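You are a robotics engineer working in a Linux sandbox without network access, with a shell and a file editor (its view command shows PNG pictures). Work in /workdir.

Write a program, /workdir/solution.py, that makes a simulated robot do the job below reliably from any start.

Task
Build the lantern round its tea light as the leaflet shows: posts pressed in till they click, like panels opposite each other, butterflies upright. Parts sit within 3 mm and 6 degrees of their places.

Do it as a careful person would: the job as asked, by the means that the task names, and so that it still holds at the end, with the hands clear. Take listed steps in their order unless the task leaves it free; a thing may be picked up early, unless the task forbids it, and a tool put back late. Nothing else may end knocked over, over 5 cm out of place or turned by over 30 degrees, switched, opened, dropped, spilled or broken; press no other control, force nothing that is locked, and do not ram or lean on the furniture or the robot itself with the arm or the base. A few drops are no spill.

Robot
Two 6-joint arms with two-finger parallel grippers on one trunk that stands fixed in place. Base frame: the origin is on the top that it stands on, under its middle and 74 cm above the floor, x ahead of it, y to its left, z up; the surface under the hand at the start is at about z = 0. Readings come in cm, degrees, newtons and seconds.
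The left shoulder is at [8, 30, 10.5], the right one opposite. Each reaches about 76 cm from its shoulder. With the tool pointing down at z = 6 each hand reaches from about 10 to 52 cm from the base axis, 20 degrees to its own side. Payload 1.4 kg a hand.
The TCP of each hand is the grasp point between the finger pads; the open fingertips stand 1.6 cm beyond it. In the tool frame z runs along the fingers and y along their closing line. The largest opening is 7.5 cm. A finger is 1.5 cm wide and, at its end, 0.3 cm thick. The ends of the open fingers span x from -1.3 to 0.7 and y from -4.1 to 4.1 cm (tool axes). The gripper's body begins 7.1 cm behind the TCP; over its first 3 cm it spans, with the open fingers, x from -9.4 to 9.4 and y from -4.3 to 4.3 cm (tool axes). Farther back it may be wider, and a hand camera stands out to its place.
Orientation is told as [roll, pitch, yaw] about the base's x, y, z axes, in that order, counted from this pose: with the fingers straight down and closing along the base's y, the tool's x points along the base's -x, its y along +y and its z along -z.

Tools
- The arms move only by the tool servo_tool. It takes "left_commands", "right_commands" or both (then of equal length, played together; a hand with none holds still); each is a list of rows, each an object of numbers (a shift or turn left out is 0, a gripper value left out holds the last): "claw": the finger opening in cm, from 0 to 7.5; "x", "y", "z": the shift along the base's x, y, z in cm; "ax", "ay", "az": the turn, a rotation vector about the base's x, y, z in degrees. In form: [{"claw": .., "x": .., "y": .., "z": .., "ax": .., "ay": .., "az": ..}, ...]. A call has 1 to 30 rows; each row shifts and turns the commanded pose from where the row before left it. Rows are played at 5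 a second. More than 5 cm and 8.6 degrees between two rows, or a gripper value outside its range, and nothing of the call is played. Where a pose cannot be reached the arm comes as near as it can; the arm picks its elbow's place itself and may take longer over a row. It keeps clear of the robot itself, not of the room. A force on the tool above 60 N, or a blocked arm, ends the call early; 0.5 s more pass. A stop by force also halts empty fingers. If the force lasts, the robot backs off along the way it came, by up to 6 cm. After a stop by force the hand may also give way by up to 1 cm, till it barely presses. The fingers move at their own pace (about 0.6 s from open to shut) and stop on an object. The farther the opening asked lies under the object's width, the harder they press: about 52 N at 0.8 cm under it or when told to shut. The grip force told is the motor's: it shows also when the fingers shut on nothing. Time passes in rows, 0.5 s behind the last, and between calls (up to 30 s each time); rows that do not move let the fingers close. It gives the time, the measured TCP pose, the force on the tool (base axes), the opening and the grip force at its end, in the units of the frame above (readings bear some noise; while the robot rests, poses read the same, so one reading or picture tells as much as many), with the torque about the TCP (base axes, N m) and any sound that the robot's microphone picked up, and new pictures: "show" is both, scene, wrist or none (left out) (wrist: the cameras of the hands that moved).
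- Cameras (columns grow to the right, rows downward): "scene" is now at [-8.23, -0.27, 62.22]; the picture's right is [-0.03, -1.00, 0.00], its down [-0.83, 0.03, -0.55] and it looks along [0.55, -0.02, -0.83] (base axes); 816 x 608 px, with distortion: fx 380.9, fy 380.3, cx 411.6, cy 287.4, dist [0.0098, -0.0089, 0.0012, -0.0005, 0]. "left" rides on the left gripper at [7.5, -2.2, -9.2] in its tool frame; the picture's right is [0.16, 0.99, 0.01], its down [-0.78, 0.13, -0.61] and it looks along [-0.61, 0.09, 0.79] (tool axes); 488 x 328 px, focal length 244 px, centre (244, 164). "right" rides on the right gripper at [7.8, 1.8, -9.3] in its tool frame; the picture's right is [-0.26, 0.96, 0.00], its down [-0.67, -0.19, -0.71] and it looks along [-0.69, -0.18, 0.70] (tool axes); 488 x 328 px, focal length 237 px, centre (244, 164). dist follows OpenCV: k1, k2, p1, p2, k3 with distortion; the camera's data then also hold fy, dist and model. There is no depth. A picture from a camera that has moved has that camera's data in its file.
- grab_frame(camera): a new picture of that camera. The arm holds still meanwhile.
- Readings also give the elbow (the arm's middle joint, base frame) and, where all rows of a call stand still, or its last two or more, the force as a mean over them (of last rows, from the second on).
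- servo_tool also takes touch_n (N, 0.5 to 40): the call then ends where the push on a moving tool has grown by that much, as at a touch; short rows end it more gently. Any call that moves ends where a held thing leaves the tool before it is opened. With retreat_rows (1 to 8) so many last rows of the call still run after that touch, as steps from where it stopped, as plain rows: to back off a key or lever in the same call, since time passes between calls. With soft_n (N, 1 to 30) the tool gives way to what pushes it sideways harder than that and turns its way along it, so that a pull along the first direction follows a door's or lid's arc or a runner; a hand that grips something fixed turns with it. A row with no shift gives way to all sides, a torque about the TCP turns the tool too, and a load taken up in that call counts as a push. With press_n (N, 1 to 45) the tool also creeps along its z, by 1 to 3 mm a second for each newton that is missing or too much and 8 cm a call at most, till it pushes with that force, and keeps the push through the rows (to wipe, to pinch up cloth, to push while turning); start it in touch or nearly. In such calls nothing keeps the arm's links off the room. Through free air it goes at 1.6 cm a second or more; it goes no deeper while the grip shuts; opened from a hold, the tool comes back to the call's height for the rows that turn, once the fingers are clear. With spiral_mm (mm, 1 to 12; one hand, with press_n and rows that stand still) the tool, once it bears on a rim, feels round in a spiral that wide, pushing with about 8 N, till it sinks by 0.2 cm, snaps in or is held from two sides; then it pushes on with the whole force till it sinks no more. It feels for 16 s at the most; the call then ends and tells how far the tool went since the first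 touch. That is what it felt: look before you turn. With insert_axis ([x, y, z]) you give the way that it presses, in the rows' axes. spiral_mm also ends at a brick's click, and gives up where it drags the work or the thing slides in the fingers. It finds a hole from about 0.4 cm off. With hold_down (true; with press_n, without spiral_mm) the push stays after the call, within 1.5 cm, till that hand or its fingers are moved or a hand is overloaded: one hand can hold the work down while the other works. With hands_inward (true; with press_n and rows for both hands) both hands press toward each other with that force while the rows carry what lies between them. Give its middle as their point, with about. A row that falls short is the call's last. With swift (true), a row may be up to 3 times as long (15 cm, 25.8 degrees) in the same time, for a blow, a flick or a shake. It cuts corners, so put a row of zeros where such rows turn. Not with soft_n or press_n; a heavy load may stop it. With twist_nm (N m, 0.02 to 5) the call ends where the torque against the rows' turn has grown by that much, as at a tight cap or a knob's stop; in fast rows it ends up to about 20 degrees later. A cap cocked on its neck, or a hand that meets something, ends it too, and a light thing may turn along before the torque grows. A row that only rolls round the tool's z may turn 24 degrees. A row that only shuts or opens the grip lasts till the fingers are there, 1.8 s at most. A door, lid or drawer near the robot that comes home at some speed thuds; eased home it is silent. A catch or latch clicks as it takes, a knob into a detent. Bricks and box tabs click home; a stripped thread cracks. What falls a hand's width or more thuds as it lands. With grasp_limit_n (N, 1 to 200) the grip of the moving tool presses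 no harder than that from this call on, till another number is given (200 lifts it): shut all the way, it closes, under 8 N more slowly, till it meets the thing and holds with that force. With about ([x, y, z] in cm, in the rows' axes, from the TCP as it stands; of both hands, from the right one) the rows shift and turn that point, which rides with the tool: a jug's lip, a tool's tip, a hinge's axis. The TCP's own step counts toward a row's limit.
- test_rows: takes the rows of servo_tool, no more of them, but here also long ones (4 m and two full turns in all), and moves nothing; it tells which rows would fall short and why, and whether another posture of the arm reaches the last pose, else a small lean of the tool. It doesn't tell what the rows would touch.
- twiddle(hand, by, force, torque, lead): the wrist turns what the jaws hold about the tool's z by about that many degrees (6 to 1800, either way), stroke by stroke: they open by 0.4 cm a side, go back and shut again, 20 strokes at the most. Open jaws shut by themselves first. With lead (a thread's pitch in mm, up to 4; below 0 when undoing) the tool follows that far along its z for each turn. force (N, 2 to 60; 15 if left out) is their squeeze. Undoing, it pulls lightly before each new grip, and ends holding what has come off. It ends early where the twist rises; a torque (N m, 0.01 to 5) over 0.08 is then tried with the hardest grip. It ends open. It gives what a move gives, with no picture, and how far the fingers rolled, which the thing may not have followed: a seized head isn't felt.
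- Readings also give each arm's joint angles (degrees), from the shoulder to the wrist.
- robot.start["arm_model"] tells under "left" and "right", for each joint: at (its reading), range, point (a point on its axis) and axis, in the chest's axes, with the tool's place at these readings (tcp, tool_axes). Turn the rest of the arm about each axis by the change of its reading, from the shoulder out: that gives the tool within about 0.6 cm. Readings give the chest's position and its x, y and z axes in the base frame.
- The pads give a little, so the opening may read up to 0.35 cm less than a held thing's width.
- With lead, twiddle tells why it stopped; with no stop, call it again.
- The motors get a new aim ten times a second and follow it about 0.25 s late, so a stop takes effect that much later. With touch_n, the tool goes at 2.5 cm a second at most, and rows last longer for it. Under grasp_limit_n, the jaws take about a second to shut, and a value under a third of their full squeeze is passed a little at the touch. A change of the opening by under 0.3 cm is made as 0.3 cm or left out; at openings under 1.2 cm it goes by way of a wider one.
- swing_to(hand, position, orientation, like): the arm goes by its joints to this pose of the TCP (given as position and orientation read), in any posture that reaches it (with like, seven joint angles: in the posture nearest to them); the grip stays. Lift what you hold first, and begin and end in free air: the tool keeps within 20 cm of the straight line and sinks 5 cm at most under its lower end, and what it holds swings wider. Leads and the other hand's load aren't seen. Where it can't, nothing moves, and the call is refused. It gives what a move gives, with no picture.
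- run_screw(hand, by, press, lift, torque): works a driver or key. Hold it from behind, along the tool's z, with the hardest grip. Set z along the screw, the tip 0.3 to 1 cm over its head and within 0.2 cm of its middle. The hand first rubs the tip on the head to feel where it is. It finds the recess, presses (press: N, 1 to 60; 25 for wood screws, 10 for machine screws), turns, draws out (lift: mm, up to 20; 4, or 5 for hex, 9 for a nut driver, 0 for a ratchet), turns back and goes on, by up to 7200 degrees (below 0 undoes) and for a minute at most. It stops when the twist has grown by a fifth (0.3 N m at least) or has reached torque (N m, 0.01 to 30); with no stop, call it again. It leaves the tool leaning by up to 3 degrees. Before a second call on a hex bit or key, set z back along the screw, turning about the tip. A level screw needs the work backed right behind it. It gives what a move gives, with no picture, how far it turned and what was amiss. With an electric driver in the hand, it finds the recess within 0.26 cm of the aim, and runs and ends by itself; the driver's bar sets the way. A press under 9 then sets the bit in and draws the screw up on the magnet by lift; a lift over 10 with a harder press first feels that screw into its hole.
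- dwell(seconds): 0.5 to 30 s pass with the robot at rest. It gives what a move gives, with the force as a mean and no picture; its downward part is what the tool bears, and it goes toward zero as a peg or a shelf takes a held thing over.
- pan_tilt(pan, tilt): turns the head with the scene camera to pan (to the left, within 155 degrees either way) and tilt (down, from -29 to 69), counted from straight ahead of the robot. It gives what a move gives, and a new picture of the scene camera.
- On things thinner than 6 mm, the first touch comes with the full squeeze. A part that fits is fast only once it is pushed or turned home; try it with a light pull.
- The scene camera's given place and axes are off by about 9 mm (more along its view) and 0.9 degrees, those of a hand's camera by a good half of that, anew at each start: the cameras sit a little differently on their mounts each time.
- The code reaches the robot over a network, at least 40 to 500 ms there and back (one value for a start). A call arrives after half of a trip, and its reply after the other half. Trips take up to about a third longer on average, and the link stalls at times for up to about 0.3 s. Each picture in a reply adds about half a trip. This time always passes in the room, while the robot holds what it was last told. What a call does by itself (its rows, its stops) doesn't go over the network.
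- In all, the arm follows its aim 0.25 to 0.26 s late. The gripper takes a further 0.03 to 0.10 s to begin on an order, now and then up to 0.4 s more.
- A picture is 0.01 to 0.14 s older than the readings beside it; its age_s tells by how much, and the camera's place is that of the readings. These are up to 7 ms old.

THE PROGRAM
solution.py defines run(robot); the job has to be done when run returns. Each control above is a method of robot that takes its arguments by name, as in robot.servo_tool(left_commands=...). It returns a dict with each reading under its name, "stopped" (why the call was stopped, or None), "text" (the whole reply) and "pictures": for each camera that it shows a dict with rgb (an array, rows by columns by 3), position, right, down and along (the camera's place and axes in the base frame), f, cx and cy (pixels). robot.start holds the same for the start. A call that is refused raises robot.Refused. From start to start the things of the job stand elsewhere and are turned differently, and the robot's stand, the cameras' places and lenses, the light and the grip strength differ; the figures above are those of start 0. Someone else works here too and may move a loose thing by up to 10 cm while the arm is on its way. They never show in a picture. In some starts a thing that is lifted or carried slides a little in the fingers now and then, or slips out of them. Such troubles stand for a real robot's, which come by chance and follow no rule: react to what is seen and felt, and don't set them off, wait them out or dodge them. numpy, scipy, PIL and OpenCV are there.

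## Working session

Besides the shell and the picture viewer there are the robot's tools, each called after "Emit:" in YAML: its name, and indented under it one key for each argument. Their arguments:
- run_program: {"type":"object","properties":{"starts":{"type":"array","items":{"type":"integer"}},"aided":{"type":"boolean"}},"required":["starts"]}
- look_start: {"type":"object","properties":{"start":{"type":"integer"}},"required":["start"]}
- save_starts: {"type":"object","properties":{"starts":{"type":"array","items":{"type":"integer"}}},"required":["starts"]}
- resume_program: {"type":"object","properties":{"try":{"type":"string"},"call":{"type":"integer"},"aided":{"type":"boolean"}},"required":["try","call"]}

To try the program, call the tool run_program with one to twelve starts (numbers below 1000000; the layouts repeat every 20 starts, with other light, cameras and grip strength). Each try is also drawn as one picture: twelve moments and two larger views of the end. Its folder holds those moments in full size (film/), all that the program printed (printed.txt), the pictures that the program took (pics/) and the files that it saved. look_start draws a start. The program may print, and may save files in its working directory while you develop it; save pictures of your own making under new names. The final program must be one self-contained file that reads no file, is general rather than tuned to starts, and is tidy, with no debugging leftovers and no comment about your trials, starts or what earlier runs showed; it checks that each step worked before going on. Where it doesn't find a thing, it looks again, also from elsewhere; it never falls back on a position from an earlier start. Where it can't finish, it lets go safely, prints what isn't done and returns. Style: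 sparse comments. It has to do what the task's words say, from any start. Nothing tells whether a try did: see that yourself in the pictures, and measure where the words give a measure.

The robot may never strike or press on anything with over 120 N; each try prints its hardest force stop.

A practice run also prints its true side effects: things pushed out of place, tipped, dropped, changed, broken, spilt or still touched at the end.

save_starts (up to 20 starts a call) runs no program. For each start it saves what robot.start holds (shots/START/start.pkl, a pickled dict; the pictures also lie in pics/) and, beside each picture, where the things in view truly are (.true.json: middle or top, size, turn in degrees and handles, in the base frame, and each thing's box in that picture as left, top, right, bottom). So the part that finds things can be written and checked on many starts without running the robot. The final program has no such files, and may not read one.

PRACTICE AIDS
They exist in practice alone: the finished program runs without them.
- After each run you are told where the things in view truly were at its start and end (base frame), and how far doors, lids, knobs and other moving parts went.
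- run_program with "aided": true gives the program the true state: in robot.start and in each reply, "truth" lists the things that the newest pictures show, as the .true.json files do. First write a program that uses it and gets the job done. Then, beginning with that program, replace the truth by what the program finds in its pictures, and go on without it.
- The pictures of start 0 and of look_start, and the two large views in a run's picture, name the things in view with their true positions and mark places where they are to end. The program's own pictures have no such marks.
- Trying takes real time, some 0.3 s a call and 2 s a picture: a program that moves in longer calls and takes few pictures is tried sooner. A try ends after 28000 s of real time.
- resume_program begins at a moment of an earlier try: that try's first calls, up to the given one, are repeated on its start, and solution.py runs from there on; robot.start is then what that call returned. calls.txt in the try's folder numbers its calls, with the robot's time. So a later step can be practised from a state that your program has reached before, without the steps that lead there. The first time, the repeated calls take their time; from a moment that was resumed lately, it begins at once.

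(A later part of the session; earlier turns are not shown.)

View /workdir/v/a.png

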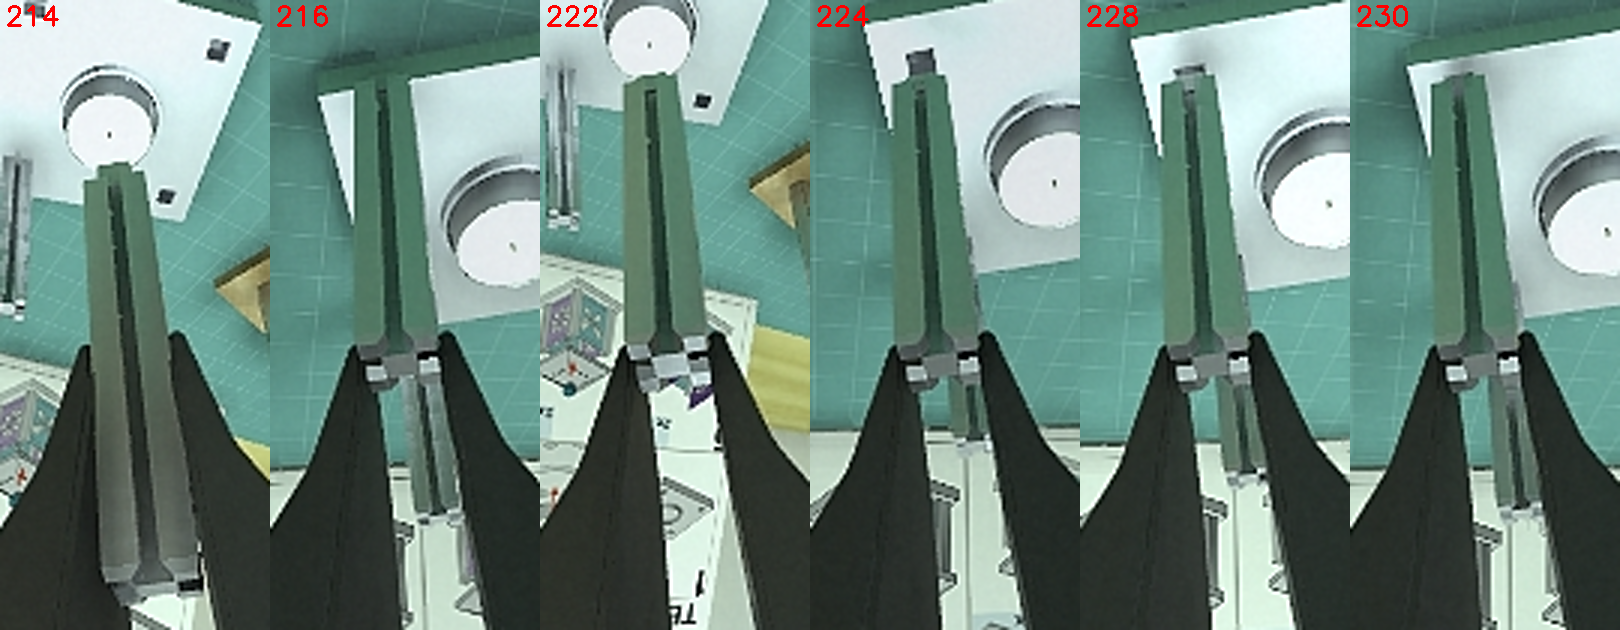

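View /workdir/v/b.png

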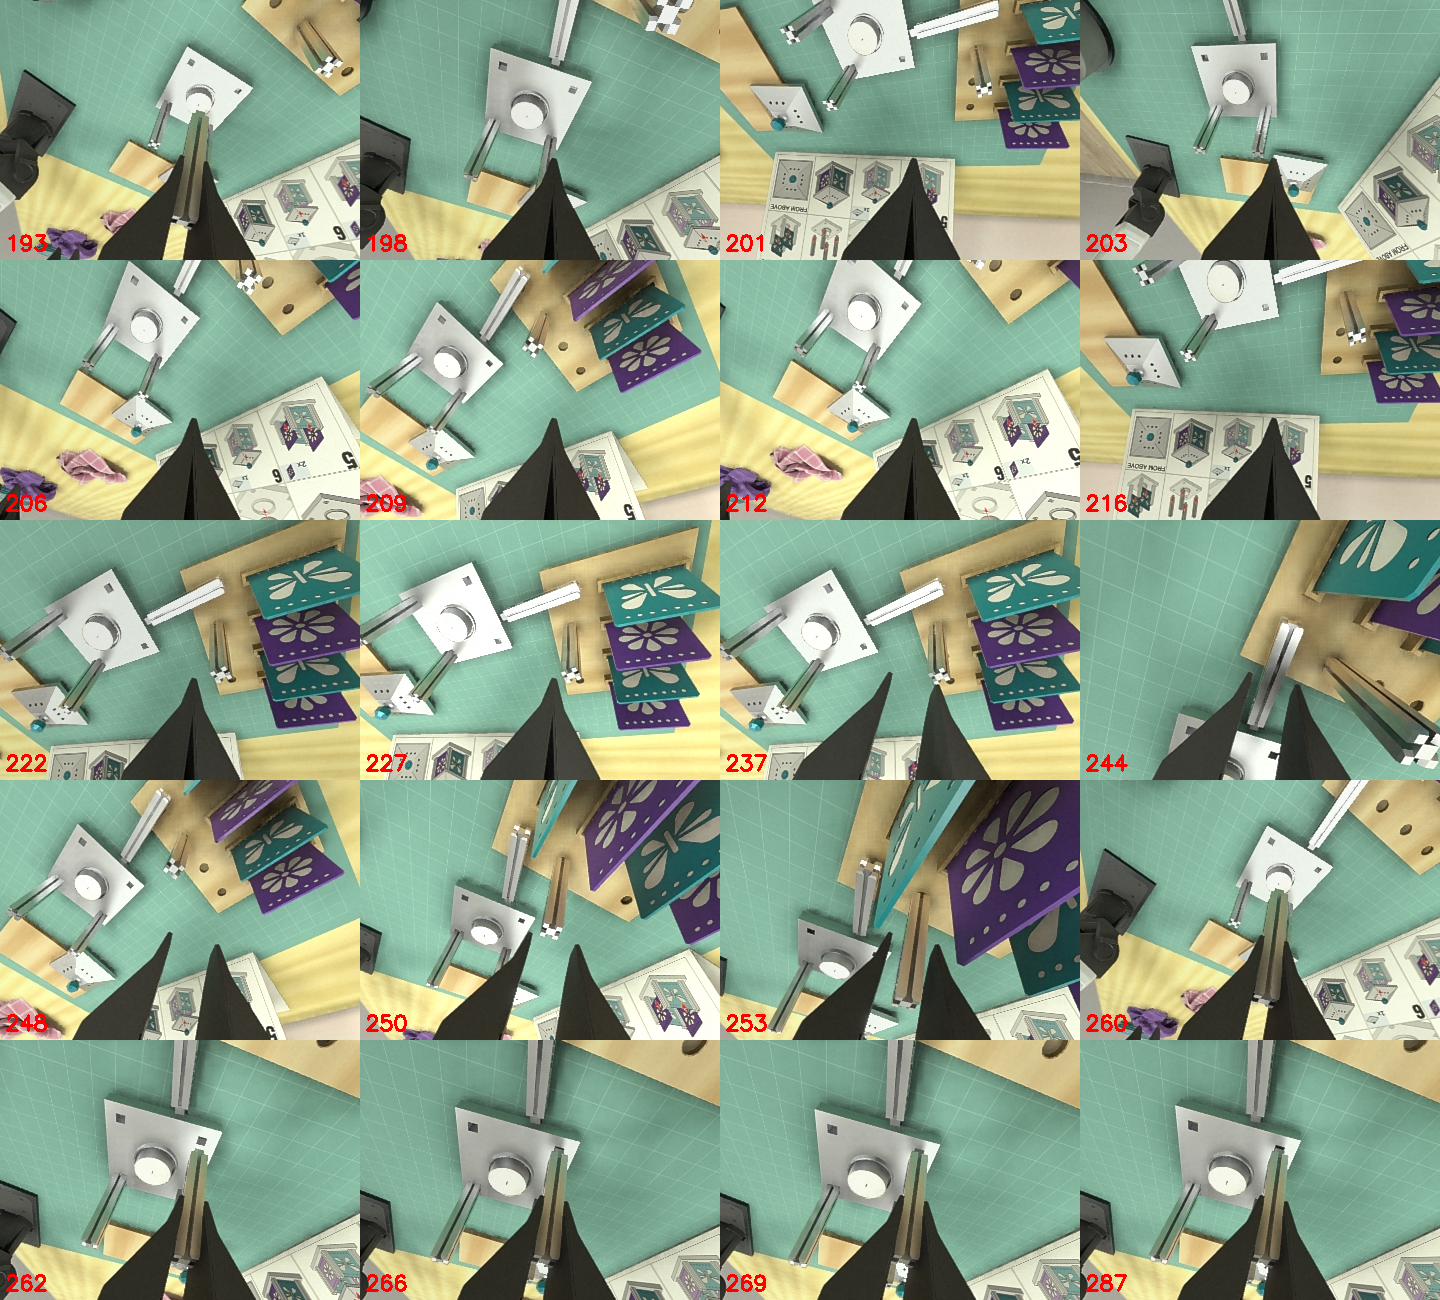

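```bash
cd /workdir && cmp solution.py final_v10.py && wc -l solution.py src/*.py && cat src/job.py | sed -n 1,420p
```

```text
  2212 solution.py
   287 src/arm.py
   164 src/calib.py
    36 src/dev.py
    22 src/drop1.py
    16 src/drop2.py
    49 src/ex1.py
    55 src/ex2.py
    57 src/ex3.py
    12 src/ex4.py
   125 src/exA.py
   127 src/fit.py
   769 src/job.py
   158 src/kin.py
    23 src/kin0.py
     4 src/m1.py
    63 src/m2.py
   128 src/m3.py
   532 src/things.py
   201 src/view.py
  5040 total
# ---------------------------------------------------------------- knowing the bench

MIDDLE = np.array([28.0, 0, 0])
TABLE = (shift([25, 0, -5]), np.array([100, 100, 5]))
TOUCH = (1.2, 1.8, 2.3, 2.3)


def poised(grip):
    """The grip, drawn back to just above the part."""
    return shift(Z * (2.5 - grip[2, 3])) @ grip


def above(boxes, level):
    """The boxes that stand out over the table and over this level."""
    return [(T, half) for T, half in boxes if T[2, 3] + np.abs(T[2, :3]) @ half > max(level, 0.1)]


class Bench:
    """Where the things are, and the ways to look at them."""

    def __init__(self, robot):
        self.robot, self.things, self.close_ups = robot, [], []
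        self.lantern, self.rack, self.tea_light, self.roof = (
            kind(np.eye(4), 1.0) for kind in (Lantern, Rack, TeaLight, Roof))
        self.busy = self.held = None
        self.hold = np.eye(4)
        view = View(robot.grab_frame(camera="scene")["pictures"]["scene"])
        for pan, tilt in ((0, 56), (12, 62), (-12, 50), (0, 66)):
            grid = Grid(view)
            self.mat = upright([0, 0, 0], grid.heading())
            found = grid.locate(inv(self.mat) @ view.T)
            if found:
                break
            view = View(robot.pan_tilt(pan=pan, tilt=tilt)["pictures"]["scene"])
        else:
            raise Failed("the cutting mat is not to be seen")
        self.head = self.mat @ found[0]
        self.arms = [Arm(robot, hand, self.mat) for hand in SIDE]

    def overview(self):
        view = View(self.robot.grab_frame(camera="scene")["pictures"]["scene"])
        view.T = self.head
        trace_view(None, view)
        return view

    def boxes(self, but=None, margin=0.0):
        things = [thing for whole in self.things if whole is not but for thing in (whole, *whole.parts)]
        return [box for thing in things if thing is not but for box in thing.boxes(margin)]

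    def obstacles(self, arm, but=None, later=False):
        """What the arm has to keep clear of, now or later, once the other one is parked."""
        other = self.other(arm)
        return [*self.boxes(but), *other.boxes(other.parked if later or other is self.busy else None), *arm.mast, TABLE]

    def standing(self, margin):
        return [box for whole in self.things for part in whole.parts for box in part.boxes(margin)]

    def forget(self, part):
        for group in (self.things, self.rack.parts, self.lantern.parts):
            if part in group:
                group.remove(part)

    @property
    def free_arms(self):
        return [self.busy] if self.held else [arm for arm in self.arms if not arm.offers]

    def other(self, arm):
        return self.arms[arm is self.arms[0]]

    def park(self, arm):
        if norm(gap(arm.parking, arm.tool)[:3]) > 3 and not arm.offers:
            arm.travel(arm.parking, self.obstacles(arm))

    def engage(self, arm):
        """Clears the other arm out of the way, and calibrates this one on first use."""
        if arm is not self.busy:
            self.park(self.other(arm))
            self.busy = arm
        for turn in (0, 55, -55, 20, -25, 40, -40, 0):
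            if arm.model.ready:
                return
            arm.travel(self.vantage(arm, apply(self.lantern.T, Z * BASE_TOP), 27, turn, 15, 5), self.obstacles(arm))
            if not arm.look(self.landmark).located:
                self.find_lantern()
        raise Failed(f"the {arm.hand} camera does not find the base")

    def landmark(self, view):
        """By how many grid cells a view has to be shifted to agree with the base's known place."""
        start = self.lantern.scan(view, 7, [0])[0][1]
        fit = self.lantern.fit([view], start)
        off = (self.lantern.T[:3, 3] - fit.T[:3, 3]) @ self.mat[:3, :3]
        trace("landmark", off, fit.share, fit.count)
        if fit.share < 0.6 or norm(wrap(off, PITCH)) > 0.4:
            return None
        self.close_ups.append(view)
        return self.mat[:3, :3] @ (off - wrap(off, PITCH))

    def vantage(self, arm, point, distance, turn=0, lean=5, room=2.5):
        """A pose from which the hand's camera looks down on the point, past what the hand holds; or None."""
        mount, boxes = arm.model.mount, self.obstacles(arm)
        rays = [mount[:3, :3] @ arm.lens.bearings([arm.lens.w * share, arm.lens.h / 3.8])
                for share in (self.held.windows if self.held else (0.5,))]
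        if not rays:
            rays, lean = [unit(apply(self.hold, self.held.cue) - mount[:3, 3])], np.degrees(np.arcsin(self.hold[2, 0]))
        ways = [(abs(a) / 25 + abs(b) / 10 + abs(c) / 3, a, b, c) for a in (0, 25, -25, 50, -50, 80, -80, 110, -110)
                for b in (0, 10, -10, 20, -20, 30, -30, -42) for c in (0, 3, -3, 7, 12)]
        best = (1.0, None)
        for (_, a, b, c), ray in product(sorted(ways), rays):
            T = tool_pose(point, arm.bearing(point) + turn + a, lean + b)
            T = T @ shift(-mount[:3, 3] - ray * (distance + c))
            q = arm.model.joints(T)
            if joint_room(q) > 3 and abs(q[0]) < 115:
                best = max(best, (arm.room(q, boxes), T), key=first)
                if best[0] > room:
                    break
        return best[1]

    def close_up(self, point, distance, turn=0, arm=None):
        favoured = arm or self.arms[int(point[1] < 0)]
        for arm in sorted(self.free_arms, key=lambda arm: arm is not favoured):
            if self.vantage(arm, point, distance, turn) is not None:
                self.engage(arm)
                arm.travel(self.vantage(arm, point, distance, turn), self.obstacles(arm))
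                return arm.look()
        raise Failed("no hand camera can get a view")

    def outlooks(self):
        """Views of the whole bench, from ever more places."""
        yield self.overview()
        for arm in self.arms:
            self.park(arm)
        yield self.overview()
        if not self.held and any(arm.model.ready for arm in self.arms):
            spots = MIDDLE + [[-8, -22, 0], [7, -24, 0], [-8, 0, 0], [10, -4, 0], [-6, 20, 0], [8, 16, 0]]
            for spot in (self.lantern.T[:3, 3], *spots):
                if self.in_sight(spot, 30):
                    yield self.close_up(spot, 30)

    def in_sight(self, point, distance, turn=0):
        return any(self.vantage(arm, point, distance, turn) is not None for arm in self.free_arms)

    def candidates(self, thing, view):
        """The likeliest places of the thing; only what was dropped may lie on or against another thing."""
        leaflets = [other for other in self.things if isinstance(other, Leaflet)]
        others, least = self.boxes(thing), thing.likely
        if isinstance(thing, Part) and thing.origin is not None:
            view.cover(self.standing(0.15) + [box for leaflet in leaflets for box in leaflet.boxes()])
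            others, least = [], 0.9 * least
        found = thing.scan(view, 38, count=12, T=upright(MIDDLE + Z * thing.level * thing.k, heading(thing.T)))
        found = [(score, T) for score, T in found if clearance(T[None, :3, 3] * [1, 1, 0.4], others)[0] > 1.5
                 and all(apply(inv(leaflet.T), T[:3, 3])[0] < 0 for leaflet in leaflets)]
        trace("candidates", thing.name, [(round(float(s), 2), *T[:2, 3].round().tolist()) for s, T in found[:4]])
        return [T for score, T in found[:4] if score > least]

    def find_lantern(self):
        for view in self.outlooks():
            for T in self.candidates(self.lantern, view):
                fit = self.lantern.fit([view], T, scaling=1e-5 if self.close_ups else 0.04)
                trace("lantern", fit.share, fit.count, fit.k)
                if fit.share > 0.72:
                    self.lantern.move(fit.T)
                    self.lantern.k = fit.k
                    return
        raise Failed("the base is not to be found")

    def find_rack(self):
        for view in self.outlooks():
            for T in self.candidates(self.rack, view):
                self.rack.move(T)
                return view
        raise Failed("the rack is not to be found")

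    def find_loose(self, *guises):
        """Finds a part that may be anywhere, makes sure of it from close by, and gives the guise that fits."""
        for view in self.outlooks():
            for part in guises:
                for part.T in self.candidates(part, view)[:2]:
                    self.forget(part)
                    self.things.append(part)
                    middle = part.T[:3, 3] - Z * min(part.height / 2, 2.7)
                    for turn in (30, -30):
                        if self.in_sight(middle, 23, turn):
                            part.sighting = self.close_up(middle, 23, turn)
                            if part.spot(part.sighting, 3, self.standing(0.05)):
                                return part
                    self.forget(part)
        raise Failed(f"the {guises[0].name} is not to be found")

    def survey(self):
        leaflet = Leaflet(shift(MIDDLE + X * 17))
        score, leaflet.T = leaflet.scan(self.overview(), 24)[0]
        if score > leaflet.likely:
            self.things.append(leaflet)
        self.find_lantern()
        self.things.append(self.lantern)
        self.resize(self.lantern.k)
        self.rack.stock(self.find_rack())
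        self.things.append(self.rack)
        for self.roof.T in self.candidates(self.roof, self.overview())[:1]:
            self.things.append(self.roof)
        self.engage(self.arms[1])
        self.resize(self.lantern.fit(self.close_ups[-3:], self.lantern.T, scaling=0.02).k)

    def resize(self, k):
        trace("scale", self.lantern.k, k, [part.name for part in self.rack.parts])
        for thing in (self.lantern, self.rack, self.tea_light, self.roof, *self.rack.parts):
            thing.T[2, 3] *= k / thing.k
            thing.k = k

    def track(self, view, hiding=(), least=0.0):
        """Follows the lantern's small shifts, if over the least; tells whether the view shows it about there."""
        lantern = self.lantern
        start = upright(lantern.T[:3, 3] * [1, 1, 0], heading(lantern.T))
        spread = (0.3, 0.3, 0.002 if view.located else 0.1, 0.01, 0.01, 1.5)
        hiding = [*self.boxes(lantern, 0.1), *hiding]
        fit = lantern.fit([view], start, hiding, spread, (5, 3, 2, 1.5, 1.5))
        if fit.share < 0.6:
            start = lantern.scan(view, 2, range(-8, 9, 2), T=start)[0][1]
            fit = best_fit([fit, lantern.fit([view], start, hiding, spread)])
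        off = gap(fit.T, lantern.T)
        trace("track", view.located, fit.share, fit.count, off[[0, 1, 2, 5]])
        if fit.share < 0.5 or fit.count < 20:
            return False
        if norm(off * [1, 1, 0, 0, 0, 0.1]) >= least:
            lantern.move(fit.T)
        return True

    def in_the_way(self, tool, margin=0.15):
        return self.held.boxes(margin, tool @ self.hold) if self.held else []


# ---------------------------------------------------------------- building


class Builder(Bench):
    """Takes the parts, one by one, and builds them in.

    A grip is the tool's pose in the part's frame, and a seat the part's pose in the lantern's frame.
    The held part's pose in the tool's frame is grasp when it is taken, and hold as it was last seen.
    """

    def __init__(self, robot):
        super().__init__(robot)
        self.grasp, self.slid, self.placed = self.hold, 0.0, None

    def strain(self, arm, poses, boxes, openings):
        """How awkward these poses are for the arm."""
        joints = [arm.model.joints(T) for T in poses]
        free = min(map(joint_room, joints))
        room = min(arm.room(q, boxes, openings, False) for q in joints) if free > 2.5 else 0
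        if room < 0.15:
            return np.inf
        stretch = norm(poses[0][:2, 3] - [6, 30 * arm.side]) / 40
        refusals = sum(np.exp(-(norm(joints[0] - q) / 10) ** 2) for q in arm.refused)
        return 0.06 * max(0, 9 - free) ** 2 + 10 * max(0, 0.9 - room) ** 2 + stretch ** 2 + refusals

    def facing(self, arm, part, grip, seat):
        """The best of the seat's like turns, with its cost."""
        boxes, rise = self.obstacles(arm, part, later=True), max(2.5 - grip[2, 3], part.rise + 1.5)
        ways = []
        for turn, early in product(part.alike, part.glides):
            T = self.lantern.T @ seat @ turn @ grip
            cost = self.strain(arm, [shift(Z * early) @ T, shift(Z * rise) @ T], boxes, (part.width, part.opening))
            if cost < np.inf and isinstance(part, Post):
                cost += 2 * arm.hampered(T, (inv(grip) @ part.foot)[:3, 3])
            ways.append((cost + early + (early > 0), seat @ turn, joint_room(arm.model.joints(T))))
        return min(ways, key=lambda way: (way[0], -way[2]))[:2]

    def taking(self, arm, part, grip, boxes):
        """The best of the part's like turns to take it by, with its cost."""
        ways = [(self.strain(arm, [part.T @ turn @ G for G in (grip, poised(grip))], boxes, [part.opening]), turn)
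                for turn in part.alike]
        return min(ways, key=first)

    def plan(self, part, seat, arms=None, extra=()):
        """The cost, arm, turn of the part's frame and grip that leave the most room."""
        best = (np.inf,)
        for arm in arms or self.free_arms:
            boxes = [*self.obstacles(arm, part), *extra]
            for effort, grip in sorted(part.grips(), key=first):
                effort += 0.7 * (arm is not self.busy)
                corners = apply(inv(grip), part.outline())
                if effort > best[0] or corners[:, 2].min() < -6.2 or not arm.frames(apply(inv(grip), part.cue), 22):
                    continue
                cost, turn = self.taking(arm, part, grip, boxes)
                if effort + cost < best[0]:
                    cost += effort + self.facing(arm, part, grip, seat)[0]
                    best = min(best, (cost, arm, turn, grip), key=first)
        return best

    def choose(self, parts, seat):
        """The arm, part and grip for the seat; planned anew if that arm has yet to be calibrated."""
        for _ in range(2):
            plan, part = min(((self.plan(part, seat), part) for part in parts), key=lambda p: p[0][0])
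            if len(plan) == 1:
                raise Failed(f"no arm can bring the {part.name} to its place")
            _, arm, turn, grip = plan
            ready = arm.model.ready
            self.engage(arm)
            if ready:
                break
        trace("PLAN", part.name, plan[0], arm.hand, grip[:3, 3], np.degrees(np.arcsin(grip[0, 2])))
        part.T = part.T @ turn
        return arm, part, grip

    def approach(self, arm, part, grip):
        """Sets the open fingers round the part, once the camera has seen it there; tells whether they got there."""
        arm.claw = part.opening
        for _ in range(3):
            arm.travel(part.T @ poised(grip), self.obstacles(arm))
            if not part.confirm(arm.look(), self.boxes(part, 0.05)):
                if isinstance(part, TeaLight):
                    self.forget(part)
                raise Failed(f"the {part.name} is no longer where it was")
            miss = gap(part.T @ poised(grip), arm.tool)
            if norm(miss[:2]) < 0.8 and norm(miss[3:]) < 5:
                break
        arm.trim(part.T @ poised(grip), Z, (0.12, 0.12, 0.3, 1, 1, 1))
        arm.line(part.T @ grip, 0.3)
        arm.look()
        arm.trim(part.T @ grip, Z, (0.06, 0.06, 0.12, 0.6, 0.6, 0.8))
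        trace("at", gap(part.T @ grip, arm.tool))
        if norm(gap(part.T @ grip, arm.tool)[:3]) > 0.5:
            return False
        if isinstance(part, Lying):
            arm.nod(TOUCH)
        return True

    def take(self, arm, part, grip):
        if self.approach(arm, part, grip):
            arm.grip(0, part.squeeze)
        if abs(arm.opening - part.width * part.k) > 0.4:
            self.let_go(arm, part)
            raise Failed(f"the fingers did not close on the {part.name}")
        hold = inv(arm.tool) @ part.T
        across, upward = Y * np.sign(hold[1, 1]), unit(hold[:3, 2] * [1, 0, 1])
        self.hold = self.grasp = pose(np.array([np.cross(across, upward), across, upward]).T, hold[:3, 3] * [1, 0, 1])
        self.held, self.slid, arm.heard, arm.load = part, 0.0, "", apply(self.hold, part.outline())
        if self.other(arm).offers:
            self.release(self.other(arm))
        else:
            part.origin = part.T
        self.forget(part)
        if part.origin is part.T and not arm.line(shift(Z * part.lift) @ arm.tool):
            raise Failed(f"the {part.name} did not come up")

    def let_go(self, arm, part):
        arm.relax()
        arm.grip(part.opening)
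        self.held, arm.load = None, np.zeros((0, 3))
        arm.line(shift(part.T[:3, 2] * max(1.5, 2.5 - (inv(part.T) @ arm.tool)[2, 3])) @ arm.tool)

    def hang(self, arm, T):
        self.held.T, self.hold = T, inv(arm.tool) @ T
        arm.load = apply(self.hold, self.held.outline())
        slid = (inv(self.grasp) @ self.hold)[2, 3]
        if abs(slid - self.slid) > 0.2:
            self.slid = slid

    def gauge(self, arm, part, view, afar=False):
        """Measures how the part sits between the fingers; tells whether that is known now."""
        part.T = view.tool @ self.grasp @ shift(Z * self.slid)
        if isinstance(part, Post):
            slide = min(part.held().slide(view), -self.slid)
            trace("slide", slide)
            if abs(slide) > (0.15 if afar else 0.27):
                self.hang(arm, part.T @ shift(Z * slide))
            # Near the base the post mirrors it, and its tip does not stand out.
            if not afar:
                return abs(slide) <= 0.27
        fit = part.held().in_hand(view, self.boxes(margin=0.05))
        trace("gauge", fit.share, fit.count, gap(inv(view.tool @ self.hold) @ fit.T, np.eye(4)))
        if fit.share < 0.55 or fit.count < 10:
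            return False
        self.hang(arm, fit.T)
        return True

    def inspect(self, arm, part):
        """Looks from well above at the lantern, and at the held part against it."""
        for turn in (0, 0, 30, -30):
            view = self.close_up(apply(self.lantern.T, Z * 2.9), part.afar, turn, arm)
            if not self.track(view, self.in_the_way(view.tool)):
                self.find_lantern()
            elif self.gauge(arm, part, view, afar=True):
                return
        raise Failed(f"the {part.name} is not to be seen in the fingers")

    def watch(self, arm, part):
        """Looks where the lantern is; tells whether it is known how the part sits in the fingers."""
        view = arm.look()
        if arm.opening < 0.3 * part.width:
            raise Failed(f"the {part.name} has slipped out")
        if not (self.track(view, self.in_the_way(view.tool))
                or self.track(self.overview(), self.in_the_way(view.tool, 0.3) + arm.boxes(), 0.17)):
            raise Failed("the lantern is no longer where it was")
        return self.gauge(arm, part, view)

    def hover(self, arm, part, target):
        """Brings the part's foot to the target, given in the lantern's frame; false if the part's hold is in doubt."""
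        def goal(height=0.0):
            return shift(Z * height) @ self.lantern.T @ target @ inv(self.hold @ part.foot)

        if norm(gap(goal(0.5), arm.tool)[:3]) > 1.5:
            height = next((z for z in (1.5, 1.0) if joint_room(arm.model.joints(goal(z))) > 1), 0.5)
            arm.travel(goal(height), self.obstacles(arm))
            if not self.watch(arm, part):
                return False
        for _ in range(5):
            foot = self.hold @ part.foot
            miss = gap(goal() @ foot, arm.tool @ foot)
            if (np.abs(miss) < 1.5 * np.array(part.leeway)).all():
                break
            if norm(miss[:3]) > 0.5 or norm(miss[3:]) > 2 or miss[2] > 0.2:
                arm.line(goal(0.25))
            arm.trim(goal(), foot[:3, 3], part.leeway)
            if not self.watch(arm, part):
                return False
        return norm(gap(goal() @ foot, arm.tool @ foot)[:2]) < 0.2

    def enter(self, arm, part, seat):
```

```bash
cd /workdir && sed -n 420,769p src/job.py
```

```text
    def enter(self, arm, part, seat):
        """Dips the part into the mouth of its seat, feeling round where it does not go in at once."""
        mouth = shift(Z * part.rise * part.k) @ seat @ part.foot
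        bias, misses, sure = np.zeros(3), 0, True

        def depth():
            return (self.lantern.T @ mouth - arm.tool @ self.hold @ part.foot)[2, 3]

        for _ in range(14):
            if not sure:
                self.inspect(arm, part)
            rate = arm.rates((self.hold @ part.foot)[:3, 3])[:3, 1]
            feel = rot(Z * 137.5 * misses)[0] * 0.05 * np.sqrt(max(0, misses - 1))
            sure = self.hover(arm, part, shift((0.25 * rate / rate[2] + bias + feel) @ self.lantern.T[:3, :3]) @ mouth)
            trace("HOVER", sure, 10 * gap(inv(self.lantern.T @ mouth) @ arm.tool @ self.hold @ part.foot, np.eye(4)))
            if sure:
                for extra in (1.3, 1.8):
                    if depth() < part.bite + 0.05:
                        angle = (part.dip - depth()) / -rate[2] + extra
                        arm.nod([*np.linspace(1.2, angle, 4), angle, angle])
                sure = self.watch(arm, part)
                trace("DIP", part.name, misses, 10 * gap(inv(self.lantern.T @ mouth) @ arm.tool @ self.hold @ part.foot, np.eye(4)), arm.force)
                if depth() > part.bite and (isinstance(part, Post) or self.lower(arm, part, seat)):
                    return
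                if isinstance(part, Post) and abs(depth()) < 0.4:
                    # Touch tells what the picture cannot: how far along the line of sight the peg is.
                    ray = (arm.tool @ (self.hold @ part.foot - arm.model.mount))[:3, 3]
                    bias = -depth() * ray / ray[2]
                misses += 1
                sure = sure and misses % 3 > 0
            arm.relax()
            arm.line(shift(Z * max(0.3, depth() + 0.6)) @ arm.tool)
        raise Failed(f"the {part.name} does not go in")

    def lower(self, arm, part, seat):
        """Slides the part down in stages, as far as the hand has room; tells whether it got far enough."""
        def left():
            return (arm.tool @ self.hold - self.lantern.T @ seat)[2, 3]

        T, boxes, openings = self.lantern.T @ seat @ inv(self.hold), self.obstacles(arm), (part.width, part.opening)
        early = next((z for z in part.glides if arm.room(arm.reach(shift(Z * z) @ T), boxes, openings, False) > 0.2),
                     part.glides[-1])
        for height in np.linspace(left(), early or -0.35, int(abs(left() - early) / 1.6) + 2)[1:]:
            arm.line(shift(Z * height) @ T)
            trace("lower", height, left(), arm.force)
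            if left() > max(height, -0.2) + 0.6:
                return left() < part.glides[-1] / 2
        return True

    def click(self, arm, point, travel):
        """Pushes ever harder till the fingers slip or the part is heard to snap in; tells whether it was."""
        q, level = arm.reach(shift(-Z * travel) @ arm.tool), apply(arm.tool, point)[2] - travel
        for force in range(6, 55, 6):
            if arm.clicked or apply(arm.tool, point)[2] < level - 0.4 - 0.02 * force or not arm.bear(q, point, force):
                break
        arm.relax()
        return arm.clicked

    def push_down(self, part, seat):
        """Presses a standing part home with the shut fingertips; tells whether it clicked."""
        top, tip, ways = part.T[:3, 3], np.array([0.45, 0, 1.6]), []
        for arm, turn, lean in product(self.arms, (0, 40, -40), (4, 10, 18, 26, 34)):
            T = upright(top + Z * 0.3, arm.bearing(top) + turn) @ pinch([0, 0, 0], lean, tip)
            cost = self.strain(arm, [T, shift(Z * 1.5) @ T], self.obstacles(arm, part), [0])
            if cost < np.inf:
                cost += 3 * arm.hampered(T, tip) + lean / 15 + abs(turn) / 80 + (arm is not self.busy)
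                ways.append((cost, arm, T))
        if not ways:
            return False
        _, arm, T = min(ways, key=first)
        self.engage(arm)
        arm.grip(0)
        arm.travel(shift(Z * 1.2) @ T, self.obstacles(arm))
        for _ in range(2):
            arm.look()
            arm.trim(T, tip, (0.05, 0.05, 0.12, 2, 2, 3))
        arm.heard = ""
        arm.nod(TOUCH)
        self.click(arm, tip, apply(arm.tool, tip)[2] - seat[2, 3])
        arm.line(shift(Z * 1.5) @ T)
        return arm.clicked

    def seated(self, arm, part, seat):
        """Measures the part against its place, from up to three sides."""
        views, needed = [], 1 + isinstance(part, TeaLight)
        model = part.held() if isinstance(part, TeaLight) else part
        for turn in (None, 40, -40, 0):
            views.append(arm.look() if turn is None else self.close_up(part.T[:3, 3] - Z * 2, 24, turn, arm))
            self.track(views[-1])
            place = self.lantern.T @ seat
            fit = model.fit(views[-needed:], place, self.boxes(part, 0.05), part.play)
            off = gap(inv(place) @ fit.T, np.eye(4))
            off[2] = max(off[2], 0)
            trace("SEATED", part.name, turn, fit.share, fit.count, off)
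            if len(views) >= needed and part.convinces(fit, views[0]) and norm(off[:3]) < 0.28 and norm(off[3:]) < 5:
                return True
        return False

    def stations(self, giver, lying, grip):
        """Poses in which the giver can hold the part out in free air, the easiest for both arms first."""
        taker, part, ways = self.other(giver), lying.part, []
        places = product((18, 26, 34), range(-20, 21, 8), (9, 13, 17))
        for (x, y, z), yaw, slope in product(places, range(0, 360, 20), (90, 70, 50)):
            T = pose(rot(Z * yaw) @ rot(-Y * slope), [x, y, z])
            free = joint_room(giver.model.joints(T @ grip))
            if free > 7:
                grips = [T @ lying.standing @ turn @ poised(pinch(-Z, 15)) for turn in part.alike]
                free = min(free, 18, max(joint_room(taker.model.joints(G)) for G in grips))
                if free > 5:
                    ways.append((abs(y) / 8 - free - slope / 10, T))
        boxes = self.obstacles(giver, lying, later=True)
        for _, T in sorted(ways, key=first):
            if min(giver.room(giver.reach(T @ grip), boxes, [lying.opening], False),
                   clearance(apply(T, lying.outline()), boxes).min()) > 2:
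                yield T

    def plan_offer(self, lying, seat):
        """The arm, turn and grip that pick a lying part up, and its pose for the hand-over, if there is one."""
        part, picks, level = lying.part, [], lying.T[2, 3] - lying.height + 0.3
        for giver, turn, (effort, grip) in product(self.arms, lying.alike, lying.grips()):
            poses = [lying.T @ turn @ shift(Z * z) @ grip for z in (0, lying.lift)]
            cost = self.strain(giver, poses, above(self.obstacles(giver, lying), level), [lying.opening])
            if cost < np.inf:
                picks.append((effort + cost, giver, turn, grip))
        if not picks:
            raise Failed(f"the {lying.name} lies where it cannot be picked up")
        tried, best = [], (np.inf, *min(picks, key=first)[1:], None)
        for cost, giver, turn, grip in sorted(picks, key=first):
            tried.append((giver, grip[1, 1] > 0))
            if tried.count(tried[-1]) in (1, 3, 6) and cost + 4 < best[0]:
                for station in islice(self.stations(giver, lying, grip), 0, 18, 3):
                    part.T = station @ lying.standing
                    giving = giver.boxes(giver.reach(station @ grip), lying.width)
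                    taking = self.plan(part, seat, [self.other(giver)], giving)[0]
                    best = min(best, (cost + taking, giver, turn, grip, station), key=first)
        return best[1:]

    def retrieve(self, part, seat):
        """Finds a part that has fallen over; unless it leans steeply, one hand holds it out for the other."""
        lying = part.lying = part.lying or part.fallen()
        if part.origin is None:
            part.origin = part.T
        for arm in self.arms:
            if not arm.model.ready:
                self.engage(arm)
        guises = (lying, part) if isinstance(part, Post) else (lying,)
        if self.find_loose(*guises) is part:
            return
        for turn in (-35, 35):
            view = self.close_up(lying.T[:3, 3], 23, turn)
            if lying.confirm(view, self.standing(0.05)):
                lying.sighting = view
        part.T, part.spread, part.sighting = lying.T @ lying.standing, (0.5, 0.5, 0.2, 4, 4, 4), None
        self.forget(lying)
        if self.plan(part, seat)[0] < np.inf:
            self.things.append(part)
            return
        self.things.append(lying)
        giver, turn, grip, station = self.plan_offer(lying, seat)
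        lying.T = lying.T @ turn
        self.engage(giver)
        self.take(giver, lying, grip)
        if station is None:
            self.set_down(giver, lying)
            raise Failed(f"the {lying.name} could not be handed over as it lay")
        trace("OFFER", giver.hand, round(grip[1, 1]), round(np.degrees(np.arcsin(grip[0, 2]))), station[:3, 3], round(np.degrees(np.arcsin(station[2, 0]))))
        giver.travel(station @ inv(self.hold), self.obstacles(giver))
        part.T = giver.tool @ self.hold @ lying.standing
        self.things.append(part)
        self.held, giver.offers = None, lying
        for turn in (0, 40, -40):
            view = self.close_up(part.T[:3, 3], 18, turn)
            if part.spot(view, 2, self.standing(0.05)):
                part.sighting = view
                return
        raise Failed(f"the {part.name} is not to be seen in the other hand")

    def release(self, giver):
        giver.grip(giver.offers.opening)
        giver.offers, giver.load = None, np.zeros((0, 3))
        if joint_room(giver.model.joints(giver.tool @ shift(-Z * 3))) > 1:
            giver.line(giver.tool @ shift(-Z * 3))
        giver.travel(giver.parking, self.obstacles(giver) + self.busy.boxes())

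    def source(self, parts):
        """Those of the parts that a close look finds in the rack or the lantern, as they stand now."""
        parts = [part for part in parts if part in self.rack.parts + self.lantern.parts]
        for turn in (0, 0, 40, -40) * bool(parts):
            middle = np.mean([part.T[:3, 3] for part in parts], 0)
            view = self.close_up(middle, 21, turn, None if turn else self.busy)
            found = [part for part in parts if part.spot(view, part.span, self.boxes(part, 0.05))]
            if found:
                return found
            if parts[0].origin is None:
                self.find_rack()
        return []

    def fetch(self, parts, seat):
        found = self.source(parts)
        if not found:
            self.forget(parts[0])
            if isinstance(parts[0], (Post, Panel)):
                self.retrieve(parts[0], seat)
            else:
                self.find_loose(parts[0])
        self.take(*self.choose(found or parts[:1], seat))

    def put(self, arm, part, seat):
        """Brings the held part home and lets go; gives the seat, turned as the part is."""
        self.inspect(arm, part)
        seat = self.facing(arm, part, inv(self.hold), seat)[1]
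        self.enter(arm, part, seat)
        if isinstance(part, Post):
            part.clicked = self.click(arm, (self.hold @ part.foot)[:3, 3], (arm.tool @ self.hold)[2, 3] - seat[2, 3])
        self.placed, part.T = part, self.lantern.T @ seat
        self.lantern.parts.append(part)
        self.let_go(arm, part)
        return seat

    def finish(self, arm, part, seat):
        """Makes sure that the part is home; one that lies amiss is left to be taken again."""
        seated = self.seated(arm, part, seat)
        if isinstance(part, Post):
            if seated and not part.clicked:
                part.clicked = self.push_down(part, seat)
                if not part.clicked:
                    raise Failed("the post did not click")
            seated = part.clicked
        if not seated:
            self.placed = None
            raise Failed(f"the {part.name} is not in its place")

    def back_off(self, seat=None):
        """Notes where a part that has slipped out is likeliest to be, and brings the hands back to a plain state."""
        arm, part = self.busy, self.held
        arm.relax()
        if part and arm.opening < 0.3 * part.width:
            self.held, arm.load = None, np.zeros((0, 3))
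            if isinstance(part, Lying):
                self.things.append(part)
            elif seat is not None and norm((arm.tool @ self.hold - self.lantern.T @ seat)[:2, 3]) < 4:
                self.placed, part.T = part, self.lantern.T @ seat
                self.lantern.parts.append(part)
            elif isinstance(part, (Post, Panel)):
                part.T = part.origin
                self.rack.parts.append(part)
        for _ in range(6):
            higher = shift(Z * 2) @ arm.tool
            if arm.room(arm.q, [*self.boxes(), TABLE]) > 1.2 or joint_room(arm.model.joints(higher)) < 1:
                break
            arm.line(higher)
        for giver in self.arms:
            if giver.offers:
                self.engage(giver)
                self.forget(giver.offers.part)
                self.held, giver.offers = giver.offers, None
                return self.back_off()
        if isinstance(self.held, Lying):
            self.set_down(arm, self.held)

    def build_in(self, parts, seat):
        """Builds one of the parts in, and takes the work up again where something goes wrong."""
        self.placed = None
        for attempt in range(9):
            try:
                if attempt:
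                    self.back_off(seat)
                if self.held and attempt % 4 == 3:
                    self.set_down(self.busy, self.held, self.held.origin)
                if not self.held and not self.placed:
                    fresh = [part for part in parts if part.origin is None]
                    stray = [part for part in parts if part.origin is not None]
                    self.fetch(fresh or stray if attempt % 3 == 2 else stray[-1:] or fresh, seat)
                if self.held:
                    seat = self.put(self.busy, self.held, seat)
                return self.finish(self.busy, self.placed, seat)
            except Exception as trouble:
                trace("TROUBLE", trouble, "" if isinstance(trouble, Failed) else __import__("traceback").format_exc())
                reason = str(trouble)
        raise Failed(reason)

    def panel_steps(self):
        """Gives each panel its side, like ones opposite, as suits the arms best."""
        panels = sorted(self.rack.parts, key=lambda part: part.colour != "teal")
        sides = [upright([0, 0, 0], yaw) @ shift(np.array([0, SOCKET, BASE_TOP + Panel.height]) * self.lantern.k)
                 for yaw in (0, 90, 180, 270)]
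        costs = np.array([[min(99, self.plan(panel, side)[0]) for side in sides] for panel in panels])
        orders = [np.array([a, a + 2, a + b, a + b + 2]) % 4 for a in range(4) for b in (1, 3)]
        order = min(orders, key=lambda order: np.sum(costs[range(4), order] ** 2))
        return [([panel], sides[k]) for panel, k in zip(panels, order)]

    def steps(self):
        k = self.lantern.k
        yield [self.tea_light], shift(Z * (BASE_TOP + TeaLight.height) * k)
        sockets = [shift((corner * SOCKET + Z * POST_TOP) * k) for corner in CORNERS]
        posts = [part for part in self.rack.parts if isinstance(part, Post)]
        for socket in sorted(sockets, key=lambda T: -norm((self.lantern.T @ T)[:2, 3] - [0, 20])):
            yield [post for post in posts if post not in self.lantern.parts], socket
        yield from self.panel_steps()
        yield [self.roof], shift(Z * (POST_TOP - Roof.rise + Roof.height) * k)

    def build(self, to_do):
        self.survey()
        for parts, seat in self.steps():
            self.build_in(parts, seat)
            to_do.remove(parts[0].name)
            trace("DONE", parts[0].name, self.busy.reply["t"])

    def set_down(self, arm, part, *places):
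        """Sets the held part down at one of the places, or else on a free spot."""
        grip, boxes = inv(self.hold), above(self.obstacles(arm), 0)
        spots = [MIDDLE + [x, y * arm.side, part.height + 0.1] for y in range(-6, 36, 6) for x in (-12, -6, 2, 10)]
        free = [upright(spot, arm.bearing(spot) + turn) for spot in spots for turn in (0, 80, -80)
                if clearance(spot[None] * [1, 1, 0], boxes)[0] > 7]
        for part.T in (*places, *free):
            if self.strain(arm, [part.T @ grip, shift(Z * part.lift) @ part.T @ grip], boxes, [part.opening]) < np.inf:
                break
        arm.travel(shift(Z * part.lift) @ part.T @ grip, self.obstacles(arm))
        for height in (1.9, 1.3):
            arm.look()
            arm.trim(shift(Z * height) @ part.T @ grip, (self.hold @ part.foot)[:3, 3], part.leeway)
        arm.line(part.T @ grip, 0.3)
        (self.rack.parts if isinstance(part, (Post, Panel)) else self.things).append(part)
        self.let_go(arm, part)

    def leave(self):
        if self.busy:
            self.back_off()
            if self.held:
                self.set_down(self.busy, self.held, self.held.origin)
            self.park(self.busy)


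def run(robot):
    to_do = ["tea light"] + ["post"] * 4 + ["teal panel"] * 2 + ["purple panel"] * 2 + ["roof"]
    builder = None
    try:
        builder = Builder(robot)
        builder.build(to_do)
    except Exception as trouble:
        trace(__import__("traceback").format_exc())
        print(f"Stopped: {trouble}. Not built in: {', '.join(to_do)}.")
    try:
        if builder:
            builder.leave()
    except Exception as trouble:
        trace(__import__("traceback").format_exc())
        print(f"The hands are not cleared away: {trouble}.")
    if not to_do:
        print("The lantern is built.")
```

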